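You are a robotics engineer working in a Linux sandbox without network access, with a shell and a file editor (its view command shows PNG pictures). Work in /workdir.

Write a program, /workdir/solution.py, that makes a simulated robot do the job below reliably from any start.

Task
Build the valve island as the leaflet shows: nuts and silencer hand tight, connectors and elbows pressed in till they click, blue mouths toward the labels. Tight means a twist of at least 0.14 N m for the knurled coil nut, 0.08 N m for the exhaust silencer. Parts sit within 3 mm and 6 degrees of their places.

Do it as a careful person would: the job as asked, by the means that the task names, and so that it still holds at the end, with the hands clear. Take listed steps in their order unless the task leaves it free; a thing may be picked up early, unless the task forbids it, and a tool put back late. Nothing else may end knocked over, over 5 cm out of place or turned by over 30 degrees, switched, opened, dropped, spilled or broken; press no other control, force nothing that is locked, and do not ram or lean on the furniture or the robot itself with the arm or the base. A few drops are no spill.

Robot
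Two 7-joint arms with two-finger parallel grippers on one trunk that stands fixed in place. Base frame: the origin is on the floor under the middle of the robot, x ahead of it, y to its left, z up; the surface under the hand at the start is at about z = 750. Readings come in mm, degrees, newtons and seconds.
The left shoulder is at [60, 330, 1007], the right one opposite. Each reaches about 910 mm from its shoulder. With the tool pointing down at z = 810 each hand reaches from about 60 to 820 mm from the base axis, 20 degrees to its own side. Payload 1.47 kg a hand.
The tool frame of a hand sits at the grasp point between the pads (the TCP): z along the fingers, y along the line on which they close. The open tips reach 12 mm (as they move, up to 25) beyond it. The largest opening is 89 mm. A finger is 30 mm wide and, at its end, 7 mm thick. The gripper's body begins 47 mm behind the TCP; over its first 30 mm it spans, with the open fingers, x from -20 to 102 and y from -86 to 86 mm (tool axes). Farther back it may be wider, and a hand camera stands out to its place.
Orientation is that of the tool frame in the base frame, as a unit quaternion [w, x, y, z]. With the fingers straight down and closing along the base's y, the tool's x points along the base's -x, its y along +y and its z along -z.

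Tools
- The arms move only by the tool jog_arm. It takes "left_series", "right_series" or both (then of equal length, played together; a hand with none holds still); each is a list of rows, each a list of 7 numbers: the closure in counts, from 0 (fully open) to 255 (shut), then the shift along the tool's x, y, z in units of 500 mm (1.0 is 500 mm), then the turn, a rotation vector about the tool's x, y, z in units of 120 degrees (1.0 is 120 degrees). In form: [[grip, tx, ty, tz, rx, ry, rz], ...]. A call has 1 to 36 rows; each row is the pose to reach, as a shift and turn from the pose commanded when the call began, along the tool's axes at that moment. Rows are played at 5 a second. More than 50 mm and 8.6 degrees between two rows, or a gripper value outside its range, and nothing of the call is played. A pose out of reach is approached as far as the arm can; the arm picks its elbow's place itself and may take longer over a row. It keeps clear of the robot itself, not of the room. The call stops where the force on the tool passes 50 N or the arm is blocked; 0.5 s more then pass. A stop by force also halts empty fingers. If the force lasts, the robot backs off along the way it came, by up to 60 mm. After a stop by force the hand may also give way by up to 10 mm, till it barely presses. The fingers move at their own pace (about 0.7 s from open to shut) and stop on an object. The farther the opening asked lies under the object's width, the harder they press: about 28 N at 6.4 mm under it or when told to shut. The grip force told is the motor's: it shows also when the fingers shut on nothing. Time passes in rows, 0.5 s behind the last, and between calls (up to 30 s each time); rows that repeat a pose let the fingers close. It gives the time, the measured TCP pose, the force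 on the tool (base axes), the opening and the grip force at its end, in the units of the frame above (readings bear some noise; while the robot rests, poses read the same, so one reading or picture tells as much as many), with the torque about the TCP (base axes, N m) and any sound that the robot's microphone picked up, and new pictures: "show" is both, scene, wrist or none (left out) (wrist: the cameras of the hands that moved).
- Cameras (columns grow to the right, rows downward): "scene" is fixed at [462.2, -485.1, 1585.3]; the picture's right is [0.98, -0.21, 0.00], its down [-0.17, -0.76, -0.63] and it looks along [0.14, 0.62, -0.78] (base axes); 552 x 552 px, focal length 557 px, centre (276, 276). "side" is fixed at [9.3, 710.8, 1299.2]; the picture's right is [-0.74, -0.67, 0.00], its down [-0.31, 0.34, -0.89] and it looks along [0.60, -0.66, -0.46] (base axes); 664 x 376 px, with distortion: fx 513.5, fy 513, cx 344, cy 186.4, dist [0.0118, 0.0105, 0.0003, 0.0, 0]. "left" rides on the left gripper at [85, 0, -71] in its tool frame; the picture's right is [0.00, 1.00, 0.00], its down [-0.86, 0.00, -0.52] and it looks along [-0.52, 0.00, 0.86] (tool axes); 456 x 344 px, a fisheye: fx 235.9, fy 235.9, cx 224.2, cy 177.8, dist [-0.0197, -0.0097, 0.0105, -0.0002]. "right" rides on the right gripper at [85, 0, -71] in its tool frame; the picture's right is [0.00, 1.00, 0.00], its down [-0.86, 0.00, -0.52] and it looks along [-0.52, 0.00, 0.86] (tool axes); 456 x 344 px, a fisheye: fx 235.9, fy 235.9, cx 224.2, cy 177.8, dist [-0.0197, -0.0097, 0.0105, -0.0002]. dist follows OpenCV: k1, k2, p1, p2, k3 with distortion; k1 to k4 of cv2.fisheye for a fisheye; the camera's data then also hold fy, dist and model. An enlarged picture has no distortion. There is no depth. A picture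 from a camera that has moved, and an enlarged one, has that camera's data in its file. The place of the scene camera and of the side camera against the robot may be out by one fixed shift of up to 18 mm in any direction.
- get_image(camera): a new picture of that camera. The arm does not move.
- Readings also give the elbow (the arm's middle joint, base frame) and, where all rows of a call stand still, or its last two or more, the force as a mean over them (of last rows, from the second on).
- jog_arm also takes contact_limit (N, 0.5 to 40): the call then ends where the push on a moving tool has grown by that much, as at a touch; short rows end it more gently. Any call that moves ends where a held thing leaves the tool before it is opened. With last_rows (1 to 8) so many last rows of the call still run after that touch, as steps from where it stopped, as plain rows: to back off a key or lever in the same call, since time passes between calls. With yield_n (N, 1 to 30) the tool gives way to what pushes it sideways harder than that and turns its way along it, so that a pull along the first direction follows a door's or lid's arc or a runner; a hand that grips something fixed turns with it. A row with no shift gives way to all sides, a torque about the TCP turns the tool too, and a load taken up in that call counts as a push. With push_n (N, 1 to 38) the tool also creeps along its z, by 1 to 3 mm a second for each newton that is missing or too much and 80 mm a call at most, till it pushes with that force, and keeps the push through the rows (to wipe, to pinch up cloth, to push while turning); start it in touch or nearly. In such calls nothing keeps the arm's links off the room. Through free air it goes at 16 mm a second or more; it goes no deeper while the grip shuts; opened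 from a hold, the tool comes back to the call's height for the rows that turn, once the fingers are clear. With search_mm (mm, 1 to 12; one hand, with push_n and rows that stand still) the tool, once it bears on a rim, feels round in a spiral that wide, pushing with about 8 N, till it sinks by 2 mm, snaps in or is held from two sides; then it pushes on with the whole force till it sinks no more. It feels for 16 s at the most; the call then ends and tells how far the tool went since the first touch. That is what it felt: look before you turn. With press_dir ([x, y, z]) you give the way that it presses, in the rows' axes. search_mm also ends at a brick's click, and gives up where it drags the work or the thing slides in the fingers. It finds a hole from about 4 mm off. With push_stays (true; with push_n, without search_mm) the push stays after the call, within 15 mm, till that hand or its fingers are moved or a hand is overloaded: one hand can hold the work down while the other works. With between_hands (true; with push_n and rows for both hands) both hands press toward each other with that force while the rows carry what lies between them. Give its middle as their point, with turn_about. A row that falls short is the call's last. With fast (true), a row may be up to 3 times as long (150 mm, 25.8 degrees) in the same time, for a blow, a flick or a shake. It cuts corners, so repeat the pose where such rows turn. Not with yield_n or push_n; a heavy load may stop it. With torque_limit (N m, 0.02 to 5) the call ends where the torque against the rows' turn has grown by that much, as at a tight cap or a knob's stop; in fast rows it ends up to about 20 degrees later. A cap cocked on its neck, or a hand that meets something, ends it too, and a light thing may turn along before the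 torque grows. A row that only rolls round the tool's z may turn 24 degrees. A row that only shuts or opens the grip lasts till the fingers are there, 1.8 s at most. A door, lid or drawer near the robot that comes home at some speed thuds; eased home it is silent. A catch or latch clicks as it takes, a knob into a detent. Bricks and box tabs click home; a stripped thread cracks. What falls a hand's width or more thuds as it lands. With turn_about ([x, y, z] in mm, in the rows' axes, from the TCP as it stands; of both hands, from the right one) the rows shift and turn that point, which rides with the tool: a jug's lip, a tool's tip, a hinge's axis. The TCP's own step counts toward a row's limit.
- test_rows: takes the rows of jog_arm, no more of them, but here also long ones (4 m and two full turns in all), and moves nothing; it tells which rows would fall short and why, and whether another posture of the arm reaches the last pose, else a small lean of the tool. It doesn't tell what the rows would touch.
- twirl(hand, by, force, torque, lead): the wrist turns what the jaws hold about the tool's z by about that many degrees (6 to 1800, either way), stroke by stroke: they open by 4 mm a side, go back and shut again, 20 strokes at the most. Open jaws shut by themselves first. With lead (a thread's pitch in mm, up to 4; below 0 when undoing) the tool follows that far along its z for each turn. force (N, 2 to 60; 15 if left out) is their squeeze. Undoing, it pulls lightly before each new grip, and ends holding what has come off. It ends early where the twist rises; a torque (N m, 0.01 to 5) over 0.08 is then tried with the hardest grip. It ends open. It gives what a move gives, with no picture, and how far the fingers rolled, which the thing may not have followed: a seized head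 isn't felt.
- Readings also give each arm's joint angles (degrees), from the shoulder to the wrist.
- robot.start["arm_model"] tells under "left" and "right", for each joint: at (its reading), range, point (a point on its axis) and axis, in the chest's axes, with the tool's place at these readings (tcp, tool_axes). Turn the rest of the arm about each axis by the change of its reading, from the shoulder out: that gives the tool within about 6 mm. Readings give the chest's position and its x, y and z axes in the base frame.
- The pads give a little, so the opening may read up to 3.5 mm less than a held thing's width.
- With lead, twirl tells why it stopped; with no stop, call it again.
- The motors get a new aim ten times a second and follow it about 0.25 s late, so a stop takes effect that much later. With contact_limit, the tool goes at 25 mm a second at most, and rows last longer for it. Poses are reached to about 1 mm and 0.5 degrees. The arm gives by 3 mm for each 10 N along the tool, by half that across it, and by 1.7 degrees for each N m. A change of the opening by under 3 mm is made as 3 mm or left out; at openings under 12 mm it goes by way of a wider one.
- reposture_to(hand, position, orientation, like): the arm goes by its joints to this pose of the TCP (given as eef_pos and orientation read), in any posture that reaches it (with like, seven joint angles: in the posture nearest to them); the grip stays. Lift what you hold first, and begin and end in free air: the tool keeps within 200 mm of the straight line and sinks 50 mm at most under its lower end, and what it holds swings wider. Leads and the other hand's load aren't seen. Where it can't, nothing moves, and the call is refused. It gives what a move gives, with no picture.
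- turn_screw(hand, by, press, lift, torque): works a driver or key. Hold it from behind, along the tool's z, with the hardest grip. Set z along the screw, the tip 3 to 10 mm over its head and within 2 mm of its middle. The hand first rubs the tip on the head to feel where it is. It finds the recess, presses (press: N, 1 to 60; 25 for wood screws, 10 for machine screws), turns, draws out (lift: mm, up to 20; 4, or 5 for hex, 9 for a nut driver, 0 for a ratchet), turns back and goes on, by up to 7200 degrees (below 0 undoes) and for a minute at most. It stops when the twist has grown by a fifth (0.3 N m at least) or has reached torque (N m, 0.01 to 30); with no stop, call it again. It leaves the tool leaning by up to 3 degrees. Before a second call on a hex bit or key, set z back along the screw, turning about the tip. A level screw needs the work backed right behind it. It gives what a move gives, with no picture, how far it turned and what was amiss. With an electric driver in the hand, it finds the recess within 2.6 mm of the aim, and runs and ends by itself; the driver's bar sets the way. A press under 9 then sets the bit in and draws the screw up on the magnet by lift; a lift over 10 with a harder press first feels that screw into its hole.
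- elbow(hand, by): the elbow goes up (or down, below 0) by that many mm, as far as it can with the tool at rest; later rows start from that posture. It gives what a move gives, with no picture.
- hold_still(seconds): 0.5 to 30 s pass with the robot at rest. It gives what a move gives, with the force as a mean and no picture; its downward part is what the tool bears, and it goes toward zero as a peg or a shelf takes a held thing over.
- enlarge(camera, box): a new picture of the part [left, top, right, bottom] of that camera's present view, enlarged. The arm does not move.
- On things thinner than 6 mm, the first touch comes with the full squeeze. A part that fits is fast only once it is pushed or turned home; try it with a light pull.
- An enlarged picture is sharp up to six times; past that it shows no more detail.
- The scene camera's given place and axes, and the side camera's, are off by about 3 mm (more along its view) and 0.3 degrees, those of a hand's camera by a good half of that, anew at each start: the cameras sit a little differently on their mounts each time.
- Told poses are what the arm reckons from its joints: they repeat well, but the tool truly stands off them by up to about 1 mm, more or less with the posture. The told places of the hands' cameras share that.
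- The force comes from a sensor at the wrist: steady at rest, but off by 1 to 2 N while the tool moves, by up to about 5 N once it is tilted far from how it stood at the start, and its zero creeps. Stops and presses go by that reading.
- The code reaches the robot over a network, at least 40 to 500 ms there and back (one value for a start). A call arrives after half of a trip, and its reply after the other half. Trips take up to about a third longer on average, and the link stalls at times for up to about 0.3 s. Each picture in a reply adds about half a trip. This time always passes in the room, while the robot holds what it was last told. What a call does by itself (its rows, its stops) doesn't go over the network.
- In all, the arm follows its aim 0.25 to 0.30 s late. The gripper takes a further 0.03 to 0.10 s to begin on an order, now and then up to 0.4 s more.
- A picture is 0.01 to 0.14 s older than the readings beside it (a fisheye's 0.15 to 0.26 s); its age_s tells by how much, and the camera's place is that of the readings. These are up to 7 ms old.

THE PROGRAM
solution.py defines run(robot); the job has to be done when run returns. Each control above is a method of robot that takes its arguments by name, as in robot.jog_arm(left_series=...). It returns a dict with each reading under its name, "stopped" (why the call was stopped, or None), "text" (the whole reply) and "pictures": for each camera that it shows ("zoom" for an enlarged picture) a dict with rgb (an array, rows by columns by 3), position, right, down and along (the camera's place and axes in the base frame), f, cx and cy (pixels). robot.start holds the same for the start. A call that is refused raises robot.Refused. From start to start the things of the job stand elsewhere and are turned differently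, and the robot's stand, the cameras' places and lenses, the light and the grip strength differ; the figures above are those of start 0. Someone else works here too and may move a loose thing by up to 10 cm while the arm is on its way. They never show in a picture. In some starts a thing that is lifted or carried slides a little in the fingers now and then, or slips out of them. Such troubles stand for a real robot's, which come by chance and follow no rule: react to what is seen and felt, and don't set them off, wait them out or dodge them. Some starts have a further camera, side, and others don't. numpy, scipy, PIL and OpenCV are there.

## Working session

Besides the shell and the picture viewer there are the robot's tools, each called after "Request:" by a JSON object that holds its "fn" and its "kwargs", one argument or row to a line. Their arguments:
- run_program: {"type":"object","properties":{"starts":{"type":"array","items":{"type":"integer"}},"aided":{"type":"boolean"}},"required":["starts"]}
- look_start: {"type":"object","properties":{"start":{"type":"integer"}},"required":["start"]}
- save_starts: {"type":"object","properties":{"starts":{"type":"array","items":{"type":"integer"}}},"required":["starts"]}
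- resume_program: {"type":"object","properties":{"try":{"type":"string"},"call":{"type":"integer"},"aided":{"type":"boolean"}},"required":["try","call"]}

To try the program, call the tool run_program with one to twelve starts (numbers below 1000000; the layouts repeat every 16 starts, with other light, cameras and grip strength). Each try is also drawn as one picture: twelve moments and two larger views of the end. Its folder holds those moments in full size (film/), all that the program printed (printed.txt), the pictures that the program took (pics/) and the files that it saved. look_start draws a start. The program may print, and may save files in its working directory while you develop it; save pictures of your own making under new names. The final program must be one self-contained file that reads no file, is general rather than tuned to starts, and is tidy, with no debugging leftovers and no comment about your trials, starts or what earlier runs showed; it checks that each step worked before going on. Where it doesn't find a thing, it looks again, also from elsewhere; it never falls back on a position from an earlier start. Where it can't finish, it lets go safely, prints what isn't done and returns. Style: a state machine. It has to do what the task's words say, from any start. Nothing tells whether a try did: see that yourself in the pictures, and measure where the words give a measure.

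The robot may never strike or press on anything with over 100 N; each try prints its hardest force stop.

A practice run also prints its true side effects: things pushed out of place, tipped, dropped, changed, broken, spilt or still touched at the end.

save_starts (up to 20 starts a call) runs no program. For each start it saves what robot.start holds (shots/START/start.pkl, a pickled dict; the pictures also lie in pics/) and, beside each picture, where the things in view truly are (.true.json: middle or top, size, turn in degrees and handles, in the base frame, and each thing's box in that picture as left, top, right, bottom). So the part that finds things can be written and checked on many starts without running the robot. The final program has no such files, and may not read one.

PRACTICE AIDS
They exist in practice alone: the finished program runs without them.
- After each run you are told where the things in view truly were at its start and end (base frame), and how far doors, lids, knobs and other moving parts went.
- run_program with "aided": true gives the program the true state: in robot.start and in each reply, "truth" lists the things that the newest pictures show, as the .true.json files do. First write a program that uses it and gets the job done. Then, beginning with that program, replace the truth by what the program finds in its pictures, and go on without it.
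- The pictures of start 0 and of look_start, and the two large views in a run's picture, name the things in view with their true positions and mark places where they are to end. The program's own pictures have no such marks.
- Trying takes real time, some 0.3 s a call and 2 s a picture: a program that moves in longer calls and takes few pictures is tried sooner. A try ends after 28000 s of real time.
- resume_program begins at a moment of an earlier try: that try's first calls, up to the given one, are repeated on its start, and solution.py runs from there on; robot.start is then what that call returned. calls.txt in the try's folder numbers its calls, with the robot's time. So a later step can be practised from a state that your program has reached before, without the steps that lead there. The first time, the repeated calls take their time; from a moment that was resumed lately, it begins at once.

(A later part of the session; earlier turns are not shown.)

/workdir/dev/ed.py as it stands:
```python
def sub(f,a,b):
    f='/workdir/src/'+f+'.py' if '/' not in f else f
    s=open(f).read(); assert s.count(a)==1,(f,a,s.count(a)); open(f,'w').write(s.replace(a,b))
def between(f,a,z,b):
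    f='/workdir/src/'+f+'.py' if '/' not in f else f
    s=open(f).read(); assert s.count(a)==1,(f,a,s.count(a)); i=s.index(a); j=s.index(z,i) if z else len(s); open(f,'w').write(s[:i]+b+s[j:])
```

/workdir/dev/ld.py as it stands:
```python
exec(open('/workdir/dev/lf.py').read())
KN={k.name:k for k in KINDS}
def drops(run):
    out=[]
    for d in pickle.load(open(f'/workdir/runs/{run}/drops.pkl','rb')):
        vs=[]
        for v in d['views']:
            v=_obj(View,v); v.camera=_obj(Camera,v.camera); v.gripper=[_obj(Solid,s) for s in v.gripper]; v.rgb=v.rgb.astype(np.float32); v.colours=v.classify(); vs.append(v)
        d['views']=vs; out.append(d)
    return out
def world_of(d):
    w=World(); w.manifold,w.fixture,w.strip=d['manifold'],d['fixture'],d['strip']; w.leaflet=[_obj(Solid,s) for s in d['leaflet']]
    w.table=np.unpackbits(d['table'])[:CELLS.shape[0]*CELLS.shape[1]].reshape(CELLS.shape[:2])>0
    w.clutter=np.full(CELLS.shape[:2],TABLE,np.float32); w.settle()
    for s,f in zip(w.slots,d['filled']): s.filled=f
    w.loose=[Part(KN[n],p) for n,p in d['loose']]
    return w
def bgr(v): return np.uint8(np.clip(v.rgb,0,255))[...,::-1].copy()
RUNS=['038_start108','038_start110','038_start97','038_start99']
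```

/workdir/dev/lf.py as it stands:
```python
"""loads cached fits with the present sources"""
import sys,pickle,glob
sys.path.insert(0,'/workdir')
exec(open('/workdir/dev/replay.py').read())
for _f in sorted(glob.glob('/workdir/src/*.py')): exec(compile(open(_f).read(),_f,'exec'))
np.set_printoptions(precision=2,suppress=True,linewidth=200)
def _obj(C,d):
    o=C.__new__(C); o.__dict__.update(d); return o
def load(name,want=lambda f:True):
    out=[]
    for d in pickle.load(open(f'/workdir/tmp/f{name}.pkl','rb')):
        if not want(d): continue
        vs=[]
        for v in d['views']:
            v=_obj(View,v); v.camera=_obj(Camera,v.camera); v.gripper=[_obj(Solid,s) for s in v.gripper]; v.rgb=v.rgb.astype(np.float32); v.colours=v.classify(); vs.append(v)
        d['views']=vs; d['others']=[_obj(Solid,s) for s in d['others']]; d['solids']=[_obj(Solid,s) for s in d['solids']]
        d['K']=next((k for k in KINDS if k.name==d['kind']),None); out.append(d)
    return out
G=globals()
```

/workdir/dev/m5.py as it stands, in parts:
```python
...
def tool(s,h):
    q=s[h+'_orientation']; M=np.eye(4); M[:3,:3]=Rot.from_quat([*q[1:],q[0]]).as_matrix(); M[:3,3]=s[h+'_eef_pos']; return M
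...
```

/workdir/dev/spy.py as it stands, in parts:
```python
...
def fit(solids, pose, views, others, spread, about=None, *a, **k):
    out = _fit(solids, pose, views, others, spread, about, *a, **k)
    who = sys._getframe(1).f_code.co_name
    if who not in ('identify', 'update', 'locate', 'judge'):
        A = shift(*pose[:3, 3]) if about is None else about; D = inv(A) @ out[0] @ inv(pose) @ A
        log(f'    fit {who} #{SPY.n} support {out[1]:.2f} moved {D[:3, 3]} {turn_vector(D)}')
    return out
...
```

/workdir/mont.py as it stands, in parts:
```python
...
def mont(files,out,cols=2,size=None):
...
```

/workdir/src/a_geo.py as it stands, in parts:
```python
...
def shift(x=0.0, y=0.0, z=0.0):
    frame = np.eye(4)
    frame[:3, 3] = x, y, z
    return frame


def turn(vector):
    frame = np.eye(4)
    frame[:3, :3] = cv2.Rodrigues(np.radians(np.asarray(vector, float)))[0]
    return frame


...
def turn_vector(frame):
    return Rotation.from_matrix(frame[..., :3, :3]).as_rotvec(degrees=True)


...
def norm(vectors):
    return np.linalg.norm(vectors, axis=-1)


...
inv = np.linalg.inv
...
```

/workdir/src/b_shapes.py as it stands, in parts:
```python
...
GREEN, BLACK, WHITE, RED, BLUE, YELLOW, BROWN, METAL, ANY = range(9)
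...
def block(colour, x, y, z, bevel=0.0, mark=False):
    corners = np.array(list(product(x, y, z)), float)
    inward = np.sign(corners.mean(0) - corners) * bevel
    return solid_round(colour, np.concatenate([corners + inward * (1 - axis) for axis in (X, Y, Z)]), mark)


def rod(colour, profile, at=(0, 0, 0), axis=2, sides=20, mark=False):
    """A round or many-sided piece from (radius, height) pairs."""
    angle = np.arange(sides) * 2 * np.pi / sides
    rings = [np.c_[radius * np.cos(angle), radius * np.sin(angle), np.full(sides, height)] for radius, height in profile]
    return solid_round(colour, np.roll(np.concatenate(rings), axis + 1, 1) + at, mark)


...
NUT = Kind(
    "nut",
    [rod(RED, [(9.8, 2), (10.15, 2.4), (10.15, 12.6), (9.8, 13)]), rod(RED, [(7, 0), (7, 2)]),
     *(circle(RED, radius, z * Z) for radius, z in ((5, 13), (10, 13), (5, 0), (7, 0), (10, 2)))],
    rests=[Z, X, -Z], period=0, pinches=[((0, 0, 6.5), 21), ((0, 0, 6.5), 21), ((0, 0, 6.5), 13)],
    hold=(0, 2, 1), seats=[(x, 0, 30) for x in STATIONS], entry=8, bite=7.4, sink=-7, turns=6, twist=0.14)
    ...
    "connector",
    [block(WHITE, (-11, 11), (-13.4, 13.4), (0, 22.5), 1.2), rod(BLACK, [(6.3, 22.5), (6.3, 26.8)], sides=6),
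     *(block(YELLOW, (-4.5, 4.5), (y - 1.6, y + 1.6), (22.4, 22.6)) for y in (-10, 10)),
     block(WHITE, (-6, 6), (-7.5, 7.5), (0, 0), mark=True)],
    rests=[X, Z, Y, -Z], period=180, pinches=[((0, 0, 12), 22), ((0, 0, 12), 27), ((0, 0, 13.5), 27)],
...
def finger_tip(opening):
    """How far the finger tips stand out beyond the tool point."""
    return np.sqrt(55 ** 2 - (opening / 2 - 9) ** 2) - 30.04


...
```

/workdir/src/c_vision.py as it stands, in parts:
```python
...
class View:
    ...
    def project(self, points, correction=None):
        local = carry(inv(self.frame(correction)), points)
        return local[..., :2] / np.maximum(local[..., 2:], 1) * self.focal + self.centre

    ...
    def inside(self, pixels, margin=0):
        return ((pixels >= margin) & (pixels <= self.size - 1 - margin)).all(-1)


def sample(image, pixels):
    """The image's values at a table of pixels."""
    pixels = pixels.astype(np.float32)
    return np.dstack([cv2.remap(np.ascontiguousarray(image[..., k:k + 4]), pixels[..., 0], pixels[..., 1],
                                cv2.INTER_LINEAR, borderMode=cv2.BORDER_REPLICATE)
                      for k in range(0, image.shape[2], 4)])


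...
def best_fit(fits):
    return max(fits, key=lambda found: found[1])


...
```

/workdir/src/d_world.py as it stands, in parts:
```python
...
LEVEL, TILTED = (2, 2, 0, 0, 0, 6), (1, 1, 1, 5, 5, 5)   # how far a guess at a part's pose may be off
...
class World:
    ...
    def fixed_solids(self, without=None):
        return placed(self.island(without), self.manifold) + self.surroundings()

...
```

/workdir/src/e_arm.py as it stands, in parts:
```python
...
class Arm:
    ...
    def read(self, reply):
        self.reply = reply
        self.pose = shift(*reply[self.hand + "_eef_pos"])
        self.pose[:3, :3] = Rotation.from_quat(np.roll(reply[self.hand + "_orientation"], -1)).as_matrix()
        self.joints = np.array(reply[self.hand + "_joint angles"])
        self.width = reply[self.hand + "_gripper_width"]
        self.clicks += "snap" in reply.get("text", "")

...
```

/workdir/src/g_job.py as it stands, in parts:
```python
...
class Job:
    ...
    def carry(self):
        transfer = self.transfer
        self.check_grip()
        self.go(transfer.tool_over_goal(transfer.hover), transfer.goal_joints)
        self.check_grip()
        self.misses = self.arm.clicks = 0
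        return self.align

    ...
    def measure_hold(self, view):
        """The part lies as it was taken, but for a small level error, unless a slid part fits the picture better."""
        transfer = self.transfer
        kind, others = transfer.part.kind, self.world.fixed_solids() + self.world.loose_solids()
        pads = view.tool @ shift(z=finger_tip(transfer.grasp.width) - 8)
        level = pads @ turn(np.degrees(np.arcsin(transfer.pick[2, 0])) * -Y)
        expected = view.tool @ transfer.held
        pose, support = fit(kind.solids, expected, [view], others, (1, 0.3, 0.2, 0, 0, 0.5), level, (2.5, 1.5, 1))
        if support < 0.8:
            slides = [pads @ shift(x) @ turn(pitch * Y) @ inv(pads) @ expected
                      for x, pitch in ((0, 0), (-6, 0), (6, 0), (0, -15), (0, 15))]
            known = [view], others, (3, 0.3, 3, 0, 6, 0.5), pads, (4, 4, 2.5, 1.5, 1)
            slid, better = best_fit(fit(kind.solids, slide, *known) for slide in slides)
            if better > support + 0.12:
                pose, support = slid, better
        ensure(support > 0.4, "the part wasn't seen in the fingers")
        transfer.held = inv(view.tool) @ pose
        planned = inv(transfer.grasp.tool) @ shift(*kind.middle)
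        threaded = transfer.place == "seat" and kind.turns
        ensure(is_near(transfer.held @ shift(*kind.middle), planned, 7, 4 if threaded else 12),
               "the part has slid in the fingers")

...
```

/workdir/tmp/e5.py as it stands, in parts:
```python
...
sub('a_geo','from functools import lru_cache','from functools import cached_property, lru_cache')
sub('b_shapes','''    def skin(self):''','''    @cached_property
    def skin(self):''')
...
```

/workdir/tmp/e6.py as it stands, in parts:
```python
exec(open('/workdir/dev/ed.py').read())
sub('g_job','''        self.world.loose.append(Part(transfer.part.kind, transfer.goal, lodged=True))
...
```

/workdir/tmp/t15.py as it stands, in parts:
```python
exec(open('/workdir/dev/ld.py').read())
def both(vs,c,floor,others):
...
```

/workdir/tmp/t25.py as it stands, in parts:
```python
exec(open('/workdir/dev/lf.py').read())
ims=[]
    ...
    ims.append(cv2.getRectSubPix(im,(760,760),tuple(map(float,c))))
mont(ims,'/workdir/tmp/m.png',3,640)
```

```bash
cd /workdir && python3 - <<'E'
exec(open('/workdir/dev/ed.py').read())
sub('b_shapes','''    [block(WHITE, (-11, 11), (-13.4, 13.4), (0, 22.5), 1.2), rod(BLACK, [(6.3, 22.5), (6.3, 26.8)], sides=6),
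     *(block(YELLOW, (-4.5, 4.5), (y - 1.6, y + 1.6), (22.4, 22.6)) for y in (-10, 10)),
''','''    [block(WHITE, (-11, 11), (-13.4, 13.4), (0, 22), 1.2), block(WHITE, (-10.2, 10.2), (-13.4, 13.4), (0, 3), 0.2),
     rod(BLACK, [(5.7, 22), (6.3, 26), (5.2, 27)], sides=6),
     *(block(YELLOW, (-4.5, 4.5), (y - 1.6, y + 1.6), (21.9, 22.1)) for y in (-10, 10)),
''')
sub('/workdir/dev/lf.py',"        vs=[]\n","""        vs=[]
        if name<'038':
            for s in d['others']+d['solids']+[s for v in d['views'] for s in v['gripper']]:
                if s['colour']==7: s['colour']=8
""")
E
cat > tmp/t26.py <<'E'
exec(open('/workdir/dev/lf.py').read())
cv2.setNumThreads(1)
for r in sys.argv[1:]:
  for d in load(r,lambda d:d['who']=='measure_hold'):
    v=d['views'][0]; K=d['K']; exp=d['pose']
    pads=v.tool@shift(z=finger_tip(d['grasp']['width'])-8)
    a,sa=fit(K.solids,exp,[v],d['others'],d['spread'],d['about'],(2.5,1.5,1))
    b,sb=best_fit(fit(K.solids,pads@shift(x)@turn(p*Y)@inv(pads)@exp,[v],d['others'],(3,.3,3,0,6,.5),pads,(4,4,2.5,1.5,1)) for x,p in((0,0),))
    c,sc=fit(K.solids,exp,[v],d['others'],(1,.3,1.5,0,0,.5),d['about'],(4,2.5,1.5,1))
    T=[t for t in d['truth'] if K.name in t['name'].split()[-1]]
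    m=lambda P:carry(P,K.middle)
    t=np.array(min(T,key=lambda t:norm(np.array(t['centre'])-m(exp)))['centre']) if T else m(exp)
    R=d['about'][:3,:3].T
    f=lambda P:(R@(m(P)-m(exp)))[::2].round(1)
    print(r[-3:],d['n'],K.name[:4],d['place'][0],'true',(R@(t-m(exp)))[::2].round(1),'level',f(a),'%.2f'%sa,'xz',f(c),'%.2f'%sc,'free',f(b),'%.0f'%turn_vector(inv(pads)@b@inv(exp)@pads)[1],'%.2f'%sb,flush=True)
E
python3 tmp/t26.py 039_start116 039_start121 039_start124 037_start103 037_start107 036_start13 > tmp/a.txt; sort -k3,4 -s tmp/a.txt | sed -E 's/ +/ /g; s/\[ /[/g; s/ \]/]/g'
```

```text
116 86 coil s true [-0.1 -0.1] level [-0.2 0.5] 0.86 xz [-0.3 0.7] 0.86 free [-0.3 0.8] -1 0.86
116 106 coil s true [0.3 0.1] level [-0.1 0.6] 0.85 xz [-0.3 0.9] 0.85 free [-0.3 1.] -1 0.86
116 127 coil s true [-0.3 -0.] level [-0.4 0.7] 0.83 xz [-0.6 1.] 0.84 free [-0.7 1.1] -1 0.84
116 161 coil s true [-0.5 -0.6] level [-1.2 0.2] 0.83 xz [-1.3 0.3] 0.84 free [-1.3 0.5] -1 0.84
121 85 coil s true [-0.5 0.1] level [-0.4 0.6] 0.86 xz [-0.7 1.] 0.83 free [-1.3 1.6] -1 0.81
121 171 coil s true [-0.1 -0.2] level [-0.4 0.8] 0.85 xz [-0.6 1.2] 0.86 free [-0.6 1.2] -1 0.86
121 274 coil s true [0.1 -0.1] level [-0.4 1.] 0.84 xz [-0.7 1.4] 0.85 free [-0.6 1.3] -1 0.85
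121 311 coil s true [0.2 -0.6] level [-0.1 0.6] 0.85 xz [-0.3 1.] 0.86 free [-0.3 1.] -1 0.86
124 85 coil s true [-0.7 0.2] level [-0.4 0.5] 0.88 xz [-0.8 1.3] 0.89 free [-0.8 1.1] -1 0.88
124 105 coil s true [-0.6 2.3] level [-0.9 2.8] 0.72 xz [-1. 3.] 0.71 free [-0.8 3.1] -3 0.89
124 124 coil s true [-0.1 -0.3] level [-0. 0.2] 0.87 xz [-0.3 0.7] 0.88 free [-0.2 0.5] -1 0.88
124 142 coil s true [-0.9 0.2] level [-0.6 0.2] 0.87 xz [-0.9 0.8] 0.87 free [-0.9 0.7] -1 0.87
103 79 coil s true [-0.9 -0.] level [-0.9 0.5] 0.83 xz [-1.3 1.2] 0.84 free [-1.2 1.] -1 0.83
103 97 coil s true [-0.2 0.3] level [-0.5 0.8] 0.81 xz [-0.6 1.3] 0.84 free [-0.7 1.5] -2 0.84
103 115 coil s true [-0.4 -0.7] level [-0.6 0.1] 0.83 xz [-0.8 0.7] 0.84 free [-0.7 0.5] -1 0.84
103 135 coil s true [-0.5 0.1] level [-1. 0.4] 0.79 xz [-1.3 1.] 0.81 free [-1.4 1.] -1 0.81
107 78 coil s true [-0.6 0.3] level [-0.7 0.7] 0.87 xz [-0.9 1.1] 0.87 free [-1. 1.2] -1 0.87
107 97 coil s true [-1. -0.2] level [-0.6 0.5] 0.86 xz [-1. 1.3] 0.88 free [-1. 1.1] -1 0.88
107 117 coil s true [-0.1 0.] level [-0.7 0.7] 0.84 xz [-0.9 1.1] 0.86 free [-1. 1.3] -1 0.87
107 159 coil s true [0.2 0.1] level [-1.2 0.2] 0.82 xz [-1.5 0.5] 0.82 free [-1.5 0.5] -0 0.83
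t13 185 coil s true [-0.5 0.1] level [-0.7 0.5] 0.82 xz [-0.9 0.8] 0.83 free [-1. 1.] -1 0.83
t13 260 coil s true [0. 0.2] level [-0. 0.5] 0.85 xz [-0.3 0.9] 0.86 free [-0.4 1.] -1 0.86
t13 318 coil s true [-0.3 2.] level [-0.4 2.7] 0.73 xz [-0.6 3.] 0.75 free [-0.5 3.3] -3 0.84
t13 373 coil s true [0.8 0.2] level [0.6 0.5] 0.79 xz [0.4 1.] 0.81 free [0.4 0.9] -1 0.82
116 519 conn s true [-0.3 0.2] level [-0.5 0.] 0.61 xz [-0.4 -0.] 0.61 free [-0.4 -0.] -1 0.61
116 563 conn s true [0.1 -0.2] level [0. -0.] 0.68 xz [0.1 -0.1] 0.68 free [0.5 -0.6] -1 0.65
116 620 conn s true [-0.8 0.4] level [-0.1 -0.] 0.63 xz [0. -0.2] 0.64 free [0.6 -0.8] -2 0.62
116 676 conn s true [-0.3 -0.3] level [0.5 -0.] 0.66 xz [0.5 -0.] 0.66 free [0.9 -0.5] -2 0.66
121 838 conn s true [-0.7 -0.1] level [0.2 0.] 0.61 xz [0.1 0.2] 0.61 free [0.6 -0.5] -2 0.62
121 844 conn s true [-1.2 2.1] level [0.8 0.4] 0.63 xz [-0.1 1.6] 0.65 free [-0.1 1.5] -0 0.65
121 850 conn s true [-3. 2.5] level [-0.8 0.3] 0.64 xz [-1.8 1.5] 0.63 free [-1.9 1.5] -0 0.64
121 876 conn s true [-0.2 3.6] level [1.2 2.3] 0.62 xz [0.8 2.8] 0.63 free [0.9 2.7] 0 0.63
121 939 conn s true [-0.1 0.2] level [0.2 -0.] 0.64 xz [0.4 -0.3] 0.64 free [1. -1.] -2 0.61
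121 981 conn s true [-0.9 0.3] level [0. 0.] 0.60 xz [0. 0.] 0.61 free [0.3 -0.2] -1 0.61
121 1024 conn s true [-0.2 0.5] level [0.6 -0.] 0.66 xz [0.8 -0.3] 0.66 free [1.1 -0.6] -1 0.68
124 509 conn s true [-0.5 0.8] level [-0.2 0.1] 0.68 xz [-0.3 0.2] 0.67 free [-0.5 0.4] -1 0.67
124 549 conn s true [-0.6 2.8] level [0.3 2.] 0.68 xz [0.3 2.1] 0.70 free [0.3 2.1] -1 0.71
124 607 conn s true [-0.8 0.] level [-0.3 -0.] 0.71 xz [-0.3 -0.1] 0.71 free [0.4 -0.9] -2 0.70
124 665 conn s true [-0.3 -0.1] level [0.1 -0.1] 0.68 xz [0.3 -0.2] 0.67 free [1. -1.1] -2 0.68
103 506 conn s true [-1. -0.3] level [-0.1 -0.1] 0.64 xz [0.1 -0.3] 0.65 free [0.6 -0.9] -2 0.64
103 546 conn s true [-0.3 -0.1] level [-0.2 -0.] 0.65 xz [-0.1 -0.2] 0.61 free [0.7 -1.1] -2 0.63
103 604 conn s true [-0.2 0.6] level [0. 0.] 0.57 xz [-0.1 0.2] 0.57 free [0.6 -0.6] -2 0.64
103 660 conn s true [-0.7 -0.1] level [0.2 -0.] 0.67 xz [0.2 0.] 0.67 free [0.6 -0.4] -1 0.66
107 552 conn s true [-1. 0.4] level [-0.7 -0.1] 0.73 xz [-0.4 -0.5] 0.72 free [-0.2 -0.7] -1 0.73
107 609 conn s true [-0.6 0.1] level [0.2 -0.2] 0.74 xz [0.4 -0.5] 0.75 free [0.9 -1.1] -2 0.74
107 668 conn s true [-0.4 -0.2] level [-0.2 -0.1] 0.74 xz [-0.1 -0.2] 0.72 free [0.2 -0.4] -2 0.74
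107 724 conn s true [-1.2 0.3] level [-0.7 -0.1] 0.70 xz [-0.4 -0.3] 0.69 free [-0.4 -0.4] -1 0.71
t13 746 conn s true [-0.6 -0.3] level [-0.1 -0.2] 0.65 xz [0.2 -0.5] 0.66 free [0.5 -0.8] -1 0.64
t13 789 conn s true [-0.3 -0.1] level [-0.5 -0.1] 0.66 xz [-0.2 -0.4] 0.64 free [0. -0.8] -1 0.66
t13 829 conn s true [-0.7 -0.] level [-0.3 -0.1] 0.58 xz [-0.1 -0.3] 0.61 free [0.1 -0.5] -1 0.61
t13 889 conn s true [-0.8 3.7] level [0. 2.8] 0.61 xz [-0.1 2.9] 0.65 free [-0.2 3.] 0 0.66
116 698 elbo h true [0.8 0.3] level [-0.8 -0.1] 0.83 xz [-0.6 -0.2] 0.83 free [-0.6 -0.2] -0 0.83
116 741 elbo h true [1.2 -0.7] level [-0.8 -0.2] 0.83 xz [-0.3 -0.4] 0.83 free [-0.3 -0.3] 1 0.83
116 801 elbo h true [-2.2 -0.4] level [-1.5 0.1] 0.78 xz [-1.7 0.1] 0.78 free [-2.1 0.1] -1 0.77
116 861 elbo h true [-3.2 0.3] level [-2.5 0.1] 0.79 xz [-3.1 0.4] 0.79 free [-3.5 0.3] -1 0.79
121 1045 elbo h true [-1.4 -0.4] level [-1.9 0.1] 0.79 xz [-2.1 0.1] 0.78 free [-2.5 0.1] -1 0.79
121 1107 elbo h true [-2.3 2.4] level [-1.2 1.8] 0.68 xz [-2.5 2.3] 0.73 free [-2.9 1.7] -3 0.75
121 1167 elbo h true [-2.4 2.6] level [1.6 0.1] 0.31 xz [-1.5 3.6] 0.62 free [-2.5 2.6] -7 0.70
121 1224 elbo h true [-2. -0.6] level [-1.9 0.] 0.78 xz [-1.9 0.1] 0.78 free [-2.5 -0.] -1 0.79
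124 686 elbo h true [-0.9 0.3] level [-0.4 -0.] 0.83 xz [-0.3 -0.1] 0.83 free [-0.5 0.4] 1 0.83
124 727 elbo h true [-2. 1.6] level [-2.2 -0.] 0.79 xz [-2.2 -0.] 0.79 free [-2.6 -0.] -1 0.79
124 770 elbo h true [-1.9 0.7] level [-1.8 -0.1] 0.77 xz [-1.5 -0.2] 0.75 free [-1.9 -0.3] -1 0.78
124 835 elbo h true [-2.5 3.7] level [4.1 0.5] 0.51 xz [-0.3 2.5] 0.62 free [-1.6 1.4] -8 0.76
103 681 elbo h true [-1.4 -0.8] level [-2. -0.1] 0.77 xz [-1.6 -0.3] 0.77 free [-2.1 -0.2] -0 0.77
103 725 elbo h true [-0.5 0.2] level [-2.4 -0.2] 0.72 xz [-1.8 -0.4] 0.73 free [-2. -0.6] -1 0.72
103 787 elbo h true [-1.1 -0.4] level [-1.7 -0.3] 0.78 xz [-1.1 -0.6] 0.77 free [-1.5 -0.5] -1 0.76
103 848 elbo h true [-0.1 -0.5] level [-0.4 0.5] 0.77 xz [-0.7 0.7] 0.78 free [-1.2 0.7] -1 0.77
107 746 elbo h true [-0.3 0.] level [-1.7 -0.1] 0.75 xz [-1. -0.4] 0.73 free [-1.3 -0.2] 1 0.76
107 807 elbo h true [-1.1 -0.7] level [-1.2 -0.7] 0.71 xz [-0.8 -0.9] 0.70 free [-0.9 -0.9] 0 0.71
107 865 elbo h true [1.1 -0.6] level [0.5 0.2] 0.81 xz [0.7 0.9] 0.78 free [1.1 2.2] 2 0.81
107 922 elbo h true [-1. -1.2] level [-1.1 -1.] 0.71 xz [-0.7 -1.2] 0.70 free [-0.8 -1.3] -1 0.71
t13 912 elbo h true [0.3 0.2] level [-1.9 -0.5] 0.72 xz [-1.2 -0.8] 0.70 free [-1.6 -0.7] -0 0.70
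t13 968 elbo h true [-0.6 1.1] level [-1.7 0.1] 0.80 xz [-2. 0.3] 0.80 free [-2.3 0.3] -0 0.82
t13 990 elbo h true [-0.7 0.7] level [-2.3 -0.2] 0.80 xz [-1.8 -0.3] 0.80 free [-2. -0.2] 0 0.81
t13 1049 elbo h true [-0.4 0.3] level [-2.4 -0.5] 0.80 xz [-1.6 -0.7] 0.78 free [-1.9 -0.6] 0 0.81
t13 1111 elbo h true [-0.8 -0.5] level [-0.1 0.1] 0.85 xz [-0.3 0.1] 0.85 free [-0.5 0.] -1 0.86
116 718 elbo s true [1. -0.5] level [-1. 0.] 0.95 xz [-1. 0.] 0.95 free [-1.4 0.3] -0 0.95
116 760 elbo s true [-1.4 -0.] level [0.1 -0.1] 0.95 xz [0.2 -0.2] 0.95 free [-0.1 -0.1] -1 0.94
116 820 elbo s true [0. 0.1] level [1.8 0.1] 0.95 xz [1.5 0.4] 0.95 free [1.2 0.5] -1 0.94
116 880 elbo s true [-0.6 0.4] level [1.8 0.1] 0.94 xz [1.6 0.3] 0.93 free [1.1 0.5] -1 0.93
121 1066 elbo s true [-0.2 -1.5] level [0.5 -0.4] 0.94 xz [1.3 -1.4] 0.94 free [0.4 -1.] -2 0.94
121 1129 elbo s true [-0.3 -0.3] level [0.8 0.2] 0.94 xz [0.5 0.5] 0.94 free [0.1 0.7] -1 0.94
121 1187 elbo s true [-0. 0.5] level [0.1 0.3] 0.74 xz [-0.4 0.8] 0.74 free [-0.4 0.8] -0 0.73
121 1245 elbo s true [0.1 0.2] level [1.1 0.7] 0.94 xz [0.7 1.1] 0.95 free [0.3 1.3] -1 0.95
124 704 elbo s true [-0.2 -0.3] level [0.6 0.] 0.96 xz [0.6 0.] 0.96 free [0.9 -0.1] 0 0.96
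124 746 elbo s true [-0.6 -0.4] level [0.2 0.2] 0.95 xz [-0.1 0.5] 0.96 free [1.1 -0.2] 1 0.93
124 794 elbo s true [-1. 0.3] level [0.3 0.1] 0.71 xz [-0. 0.5] 0.74 free [-0. 0.5] -0 0.75
124 859 elbo s true [-1.2 0.3] level [0.2 0.2] 0.68 xz [-0.1 0.7] 0.71 free [-0.1 0.8] 0 0.71
103 701 elbo s true [-0.6 -0.2] level [-0.5 0.1] 0.95 xz [-0.7 0.2] 0.95 free [-1.6 0.8] -1 0.95
103 749 elbo s true [-0.1 -0.2] level [-0.4 0.] 0.76 xz [-0.5 0.1] 0.75 free [-0.5 0.] -0 0.76
103 807 elbo s true [-0.5 -0.3] level [-1. 0.1] 0.94 xz [-1.1 0.3] 0.94 free [-1.4 0.5] -0 0.94
103 869 elbo s true [0. 0.1] level [0.3 0.1] 0.94 xz [0. 0.4] 0.94 free [-0.8 0.9] -1 0.94
107 766 elbo s true [-0. 0.1] level [-1.1 -0.1] 0.95 xz [-1. -0.2] 0.96 free [-0.9 -0.3] 0 0.95
107 827 elbo s true [1.2 -0.6] level [-0.8 -0.2] 0.96 xz [-0.5 -0.5] 0.96 free [-0.6 -0.4] -0 0.96
107 882 elbo s true [0.3 0.1] level [-0.7 0.1] 0.96 xz [-0.8 0.2] 0.96 free [-0.7 0.2] 0 0.96
107 940 elbo s true [0.4 -0.1] level [-0.4 0.1] 0.96 xz [-0.5 0.2] 0.96 free [-0.6 0.3] -0 0.95
t13 931 elbo s true [0.5 0.1] level [0.1 0.2] 0.67 xz [-0.2 0.5] 0.68 free [-0.3 0.7] 0 0.68
t13 1011 elbo s true [-0.7 0.] level [-1.6 -0.] 0.91 xz [-1.5 -0.2] 0.91 free [-1.6 -0.1] -0 0.91
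t13 1070 elbo s true [0. -0.7] level [-1.1 -0.1] 0.90 xz [-0.8 -0.4] 0.90 free [-1. -0.3] -0 0.90
t13 1131 elbo s true [-0.9 0.1] level [-0.4 0.1] 0.93 xz [-0.6 0.2] 0.93 free [-0.5 0.2] 0 0.93
116 181 nut s true [1.4 -0.8] level [-0.7 -0.1] 0.93 xz [-0.4 -0.4] 0.95 free [-0.5 -0.3] -0 0.93
116 242 nut s true [1.6 -0.9] level [-0.4 -0.1] 0.92 xz [0.1 -0.7] 0.92 free [0.1 -0.6] -1 0.92
116 307 nut s true [-0. -0.4] level [0.9 0.] 0.92 xz [0.9 0.] 0.92 free [0.9 0.1] -0 0.92
116 368 nut s true [-1.2 -0.6] level [-0.1 -0.1] 0.91 xz [0.3 -0.6] 0.92 free [0.1 -0.4] -1 0.92
121 399 nut s true [0.3 -0.3] level [1.1 0.7] 0.89 xz [0.2 1.6] 0.89 free [0.3 1.6] 0 0.89
121 461 nut s true [0. -0.3] level [0.2 0.] 0.91 xz [0.1 0.1] 0.91 free [0.3 -0.1] 1 0.89
121 521 nut s true [-0.4 -0.8] level [-0.4 0.1] 0.94 xz [-0.6 0.4] 0.92 free [-0.2 0.] 2 0.92
121 686 nut s true [-0.1 -0.1] level [-0.5 0.6] 0.93 xz [-1.4 1.5] 0.89 free [-1.6 1.8] -0 0.92
124 164 nut s true [-0.1 -0.4] level [0. 0.] 0.94 xz [0. 0.] 0.94 free [-0.1 0.1] -0 0.94
124 224 nut s true [-1.1 -0.5] level [-1.1 -0.] 0.96 xz [-0.9 -0.2] 0.96 free [-0.9 -0.2] 0 0.96
124 285 nut s true [-0.9 -0.7] level [-0.7 -0.] 0.96 xz [-0.6 -0.1] 0.96 free [-0.4 -0.2] 0 0.95
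124 346 nut s true [0. -0.5] level [-0.2 -0.] 0.96 xz [-0.2 -0.] 0.96 free [-0.6 0.3] -1 0.96
103 154 nut s true [0.4 -0.6] level [0.8 0.] 0.91 xz [0.7 0.2] 0.91 free [0.9 -0.1] 0 0.91
103 215 nut s true [0.1 -0.3] level [0.2 0.] 0.92 xz [0.1 0.1] 0.92 free [0.1 0.1] -0 0.92
103 276 nut s true [-0. -0.3] level [0.2 0.1] 0.92 xz [-0.1 0.4] 0.92 free [0. 0.3] 0 0.92
103 353 nut s true [0.1 -0.1] level [0.2 0.3] 0.94 xz [-0.6 1.2] 0.95 free [-0.9 1.5] -0 0.95
107 179 nut s true [1.1 -0.5] level [-0.5 0.1] 0.93 xz [-0.7 0.3] 0.93 free [-0.6 0.2] 1 0.93
107 241 nut s true [-0.8 -0.2] level [-0. 0.] 0.94 xz [-0.1 0.1] 0.93 free [0.1 -0.1] 1 0.94
107 302 nut s true [-0.8 -0.6] level [-0.3 -0.] 0.93 xz [-0.2 -0.] 0.94 free [-0.1 -0.1] 0 0.94
107 381 nut s true [0.6 -0.3] level [-0.2 0.1] 0.94 xz [-0.4 0.3] 0.94 free [-0.3 0.2] 0 0.93
t13 396 nut s true [0.9 -0.4] level [-0.7 0.1] 0.90 xz [-1. 0.4] 0.89 free [-0.9 0.3] 1 0.89
t13 458 nut s true [0.7 0.4] level [0.4 0.] 0.94 xz [0.4 -0.] 0.94 free [0.4 0.] -0 0.94
t13 519 nut s true [1. 0.3] level [-0.1 0.1] 0.90 xz [-0.4 0.3] 0.89 free [-0.3 0.3] 0 0.89
t13 580 nut s true [1.3 0.] level [-0.3 0.] 0.86 xz [-0.5 0.2] 0.86 free [-0.6 0.3] -0 0.86
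116 431 sile h true [0. 0.] level [-1. -0.2] 0.82 xz [-0.3 -0.5] 0.83 free [-0.3 -0.3] 1 0.81
121 748 sile h true [0. 0.] level [-2. -0.3] 0.80 xz [-1.1 -0.6] 0.81 free [-1.3 -0.6] 0 0.81
124 423 sile h true [0. 0.] level [-0.5 -0.1] 0.82 xz [-0.2 -0.2] 0.81 free [-0.2 -0.2] 0 0.80
103 418 sile h true [0. 0.] level [-0.9 -0.1] 0.71 xz [-0.5 -0.3] 0.71 free [-0.7 -0.1] 0 0.71
107 458 sile h true [0. 0.] level [-0.9 -0.2] 0.79 xz [-0.4 -0.5] 0.79 free [-0.5 -0.6] -0 0.79
t13 658 sile h true [0. 0.] level [-1.2 -0.3] 0.77 xz [-0.7 -0.5] 0.77 free [-1. -0.4] -0 0.77
116 448 sile s true [0. 0.] level [0.2 0.] 0.66 xz [0.1 0.1] 0.66 free [0.7 -0.5] -1 0.67
121 767 sile s true [0. 0.] level [0.8 0.1] 0.53 xz [0.5 0.5] 0.53 free [0.6 0.3] -0 0.53
124 440 sile s true [0. 0.] level [-0.8 -0.1] 0.66 xz [-0.5 -0.4] 0.65 free [-0.5 -0.4] -0 0.65
103 436 sile s true [0. 0.] level [-0.5 -0.1] 0.61 xz [-0.3 -0.2] 0.64 free [-0.2 -0.4] -0 0.65
107 481 sile s true [0. 0.] level [-0.8 -0.6] 0.64 xz [-0.3 -1.1] 0.67 free [-0.3 -1.] 0 0.69
t13 676 sile s true [0. 0.] level [-1.6 -0.1] 0.63 xz [-1.4 -0.4] 0.66 free [-1. -0.8] -1 0.66
```

```bash
cd /workdir && python3 - <<'E'
exec(open('/workdir/dev/ed.py').read())
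sub('g_job','''        pose, support = fit(kind.solids, expected, [view], others, (1, 0.3, 0.2, 0, 0, 0.5), level, (2.5, 1.5, 1))
''','''        spread = 1, 0.3, 0.2 + self.misses, 0, 0, 0.5
        pose, support = fit(kind.solids, expected, [view], others, spread, level, (2.5, 1.5, 1))
''')
E
cat > tmp/t27.py <<'E'
exec(open('/workdir/dev/ld.py').read())
ims=[]; out=[]; seen=[]
for r in RUNS:
    for d in drops(r):
        for t in d['truth']:
            if 'nut' not in t['name'].split()[-1] or (t['tilt']>20 and t['tilt']<160): continue
            c=np.array(t['centre'],float); vs=[v for v in d['views'] if v.inside(v.project(c),25)]
            if len(vs)<2: continue
            key=(r,*t['centre'],d['half'])
            if key in seen: continue
            seen.append(key)
            out.append((r,t['tilt'],c,d['half']))
            if t['tilt']>160 or (len(ims)<12 and d['half']==80):
                for v in vs:
                    s=v.focal/norm(v.eye-c); im=cv2.getRectSubPix(np.uint8(np.clip((v.rgb/255)**.7*255,0,255))[...,::-1].copy(),(int(36*s),)*2,tuple(map(float,v.project(c))))
                    im=cv2.resize(im,(200,200),interpolation=cv2.INTER_CUBIC); cv2.putText(im,f"{t['tilt']} {d['half']}",(2,14),0,.5,(255,255,255)); ims.append(im)
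print(len(out),[(o[0][-3:],o[1],o[2].tolist(),o[3]) for o in out if o[1]>160])
mont(ims,'/workdir/tmp/m.png',9,200)
E
python3 tmp/t27.py
```

```text
18 [('110', 180, [579.0, -215.0, 756.0], 160), ('t99', 180, [621.0, -54.0, 788.0], 160), ('t99', 180, [621.0, -54.0, 788.0], 80), ('t99', 180, [617.0, -59.0, 788.0], 160), ('t99', 180, [617.0, -59.0, 788.0], 80)]
```

View /workdir/tmp/m.png

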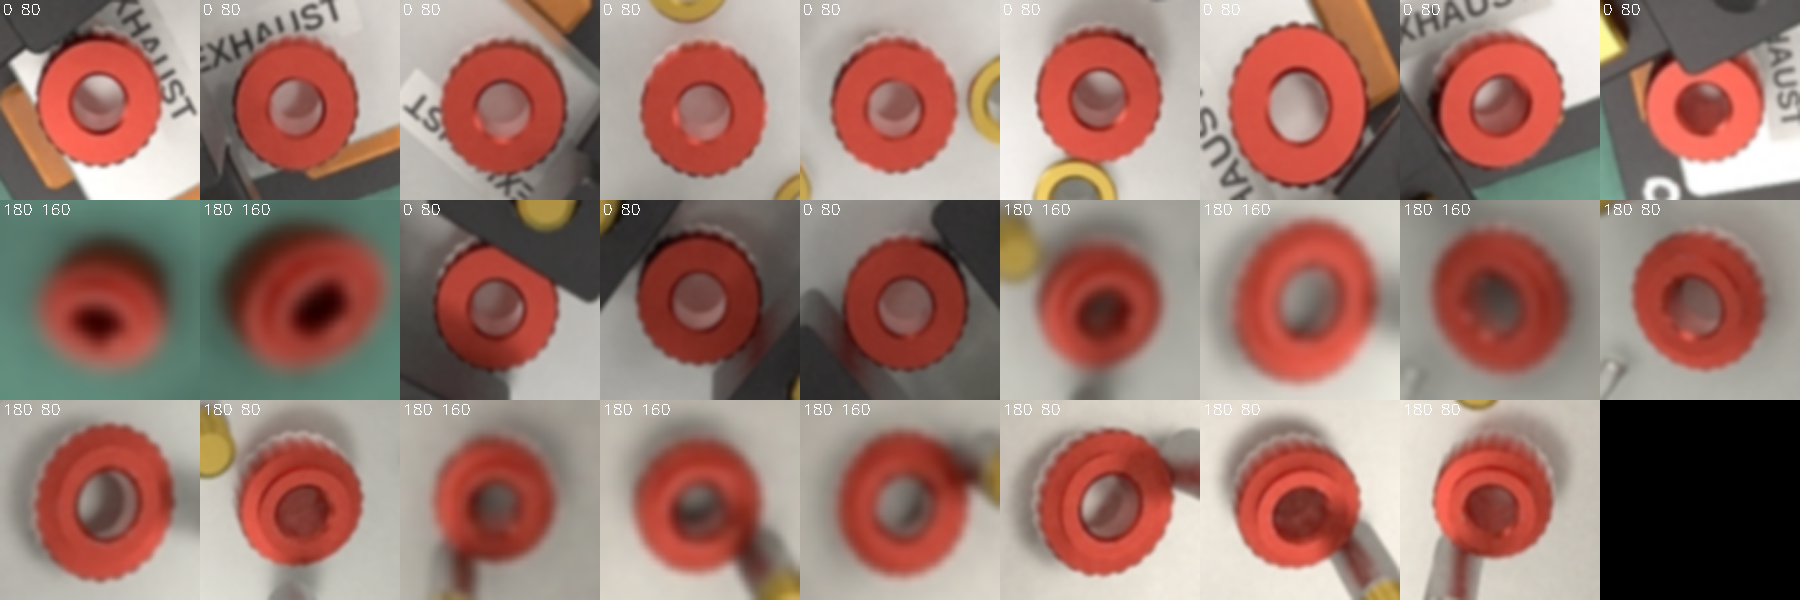

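```bash
cd /workdir && cat > tmp/t28.py <<'E'
exec(open('/workdir/dev/ld.py').read())
cv2.setNumThreads(1)
R=np.arange(5,10.1,.5)
def prof(v,pose,near=True):
    top=carry(pose,13*Z); e=(v.eye-top)*(1,1,0); e/=norm(e)
    dirs=np.array([carry(turn(a*Z),e) for a in (range(-60,61,10) if near else range(0,360,15))])
    red=sample(v.rgb,v.project(top+dirs[:,None]*R[:,None]))[...,0]
    p=np.median(red/red[:,[2]],0); return p
def show(tag,v,pose):
    p=prof(v,pose); print(tag,'%.1f px/mm'%(v.focal/norm(v.eye-pose[:3,3])),'%2.0f'%np.degrees(np.arccos((v.eye-pose[:3,3])[2]/norm(v.eye-pose[:3,3]))),p.round(2),prof(v,pose,False)[5:8].round(2))
for r in RUNS:
    seen=[]
    for d in drops(r):
        w=world_of(d)
        for t in d['truth']:
            if 'nut' not in t['name'].split()[-1] or (t['tilt']>5 and t['tilt']<175) or (d['half']!=80): continue
            c=np.array(t['centre'],float); vs=[v for v in d['views'] if v.inside(v.project(c),25)]
            if len(vs)<2 or t['centre'] in seen: continue
            seen.append(t['centre'])
            for v in vs:
                pose,s=fit(NUT.solids,shift(*c-6.5*Z),[v],w.fixed_solids(),LEVEL); show(f"{t['tilt']:3} {s:.2f}",v,pose)
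for r in ('039_start116','039_start121','039_start124','037_start107'):
    for d in load(r,lambda d:d['kind']=='nut' and d['who'] in('loose',) and d['pose'][2,2]>.9): show(r[-3:]+d['who'][:5],d['views'][0],d['out'][0])
E
python3 tmp/t28.py
```

```text
  0 0.95 2.4 px/mm 11 [0.63 0.89 1.   1.01 1.   0.99 0.97 0.97 0.95 0.89 0.56] [1.   1.   0.99]
  0 0.92 2.4 px/mm 12 [0.78 0.93 1.   1.01 1.01 1.01 1.02 1.01 1.   0.97 0.88] [1.01 1.01 1.  ]
  0 0.84 2.4 px/mm 11 [0.59 0.79 1.   1.03 1.03 1.04 1.04 1.05 1.05 1.03 0.87] [1. 1. 1.]
  0 0.90 2.4 px/mm 11 [0.65 0.82 1.   1.02 1.03 1.02 1.02 1.03 1.03 1.03 1.01] [1.01 1.01 1.  ]
  0 0.95 2.4 px/mm 11 [0.74 0.92 1.   1.01 1.01 1.   1.   1.   1.   0.98 0.9 ] [1. 1. 1.]
  0 0.95 2.4 px/mm 11 [0.64 0.86 1.   1.02 1.02 1.01 1.01 1.   0.99 0.96 0.8 ] [1. 1. 1.]
  0 0.89 2.4 px/mm  1 [0.65 0.89 1.   1.01 1.01 1.02 1.02 1.02 1.02 0.98 0.68] [1.   1.01 1.01]
  0 0.89 2.3 px/mm 17 [0.62 0.87 1.   1.02 1.02 1.02 1.02 1.02 1.01 0.94 0.75] [1.01 1.01 1.  ]
  0 0.70 2.2 px/mm 22 [0.66 0.9  1.   1.01 1.01 1.01 1.01 1.   0.97 0.84 0.5 ] [1.01 1.01 1.  ]
  0 0.93 2.3 px/mm 12 [0.69 0.95 1.   1.   1.   0.99 0.98 0.96 0.84 0.54 0.28] [0.99 0.97 0.95]
  0 0.83 2.3 px/mm 11 [0.71 0.89 1.   1.02 1.   1.   1.   0.99 0.98 0.92 0.69] [1.   1.   0.99]
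  0 0.80 2.4 px/mm 11 [0.66 0.85 1.   1.03 1.04 1.04 1.04 1.04 1.04 1.02 0.93] [1.01 1.01 0.99]
  0 0.79 2.0 px/mm 19 [0.65 0.87 1.   1.03 1.03 1.04 1.04 1.04 1.02 0.96 0.82] [1.01 1.01 1.  ]
  0 0.87 1.9 px/mm 14 [0.69 0.91 1.   1.01 1.02 1.01 1.01 0.99 0.96 0.86 0.78] [1.01 1.01 0.99]
  0 0.92 2.5 px/mm  3 [0.81 0.98 1.   0.99 0.98 0.97 0.96 0.96 0.94 0.86 0.64] [0.99 0.99 0.98]
180 0.75 2.0 px/mm 16 [0.83 0.97 1.   1.   0.96 0.88 0.86 0.89 0.91 0.92 0.9 ] [0.99 0.98 0.97]
180 0.93 1.9 px/mm  8 [0.72 0.94 1.   1.   0.98 0.9  0.82 0.81 0.82 0.81 0.78] [0.95 0.88 0.89]
180 0.70 2.4 px/mm 20 [0.98 1.01 1.   0.94 0.83 0.79 0.84 0.87 0.9  0.9  0.83] [0.99 0.97 0.94]
180 0.86 2.3 px/mm 12 [0.7  0.95 1.   1.   0.96 0.83 0.76 0.8  0.82 0.83 0.8 ] [0.94 0.92 0.91]
180 0.69 2.2 px/mm 20 [0.97 1.   1.   0.9  0.71 0.67 0.75 0.79 0.81 0.8  0.68] [0.96 0.92 0.92]
180 0.68 2.2 px/mm 23 [0.96 1.   1.   0.95 0.83 0.78 0.87 0.91 0.92 0.92 0.85] [1.01 1.   0.98]
116loose 3.2 px/mm 28 [0.56 0.91 1.   1.01 1.01 1.02 1.01 1.02 1.   0.92 0.65] [1.02 1.02 1.02]
116loose 3.2 px/mm 28 [0.61 0.92 1.   1.01 1.   1.   1.   0.99 0.99 0.9  0.68] [1.   1.   0.99]
116loose 3.2 px/mm 29 [0.53 0.9  1.   1.   1.   1.   0.99 0.99 0.99 0.91 0.61] [1.   0.99 0.99]
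116loose 3.2 px/mm 29 [0.58 0.93 1.   1.   0.99 0.99 0.99 0.99 0.98 0.89 0.63] [1.   1.01 1.  ]
121loose 3.1 px/mm 29 [0.68 0.92 1.   1.01 0.99 1.   1.01 1.01 1.   0.96 0.77] [1.   1.   0.99]
121loose 3.2 px/mm 29 [0.66 0.91 1.   1.01 1.01 1.01 1.01 1.   0.99 0.89 0.67] [1.01 1.   1.  ]
121loose 3.2 px/mm 28 [0.63 0.91 1.   1.01 1.01 1.01 1.01 1.01 0.99 0.87 0.6 ] [1.01 1.01 1.  ]
121loose 3.2 px/mm 28 [0.64 0.91 1.   1.01 1.   1.   0.99 0.99 0.97 0.87 0.61] [1.01 1.   0.99]
121loose 3.2 px/mm 18 [0.72 0.94 1.   0.99 0.98 0.95 0.94 0.93 0.92 0.85 0.68] [0.98 0.97 0.97]
121loose 3.1 px/mm 29 [0.69 0.93 1.   1.01 1.01 1.01 1.01 1.   0.99 0.93 0.79] [1. 1. 1.]
121loose 3.2 px/mm 28 [0.68 0.93 1.   1.01 1.01 1.01 1.01 1.01 1.01 0.91 0.72] [1.01 1.01 1.01]
124loose 3.2 px/mm 28 [0.51 0.92 1.   1.   1.   1.   0.99 0.99 0.98 0.89 0.58] [1.   1.   0.99]
124loose 3.2 px/mm 29 [0.61 0.94 1.   1.   1.   0.99 0.98 0.98 0.97 0.89 0.66] [1. 1. 1.]
124loose 3.2 px/mm 29 [0.58 0.93 1.   1.   1.   0.99 0.99 0.99 0.98 0.92 0.67] [1. 1. 1.]
124loose 3.2 px/mm 28 [0.52 0.91 1.   1.01 1.   1.   1.   1.   0.99 0.89 0.55] [1. 1. 1.]
107loose 3.3 px/mm 27 [0.6  0.93 1.   1.01 1.01 1.   1.01 1.01 0.99 0.89 0.59] [1.01 1.01 1.01]
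107loose 3.2 px/mm 28 [0.59 0.93 1.   1.01 1.01 1.01 1.01 1.01 1.   0.88 0.59] [1.01 1.   1.  ]
107loose 3.2 px/mm 29 [0.6  0.92 1.   1.   1.   1.   1.   1.   0.98 0.87 0.6 ] [1.   1.   0.99]
107loose 3.3 px/mm 18 [0.73 0.94 1.   1.   1.   0.99 0.99 0.98 0.98 0.93 0.67] [1. 1. 1.]
107loose 3.3 px/mm 28 [0.52 0.92 1.   1.01 1.01 1.01 1.01 1.01 1.   0.9  0.61] [1.01 1.01 1.01]
```

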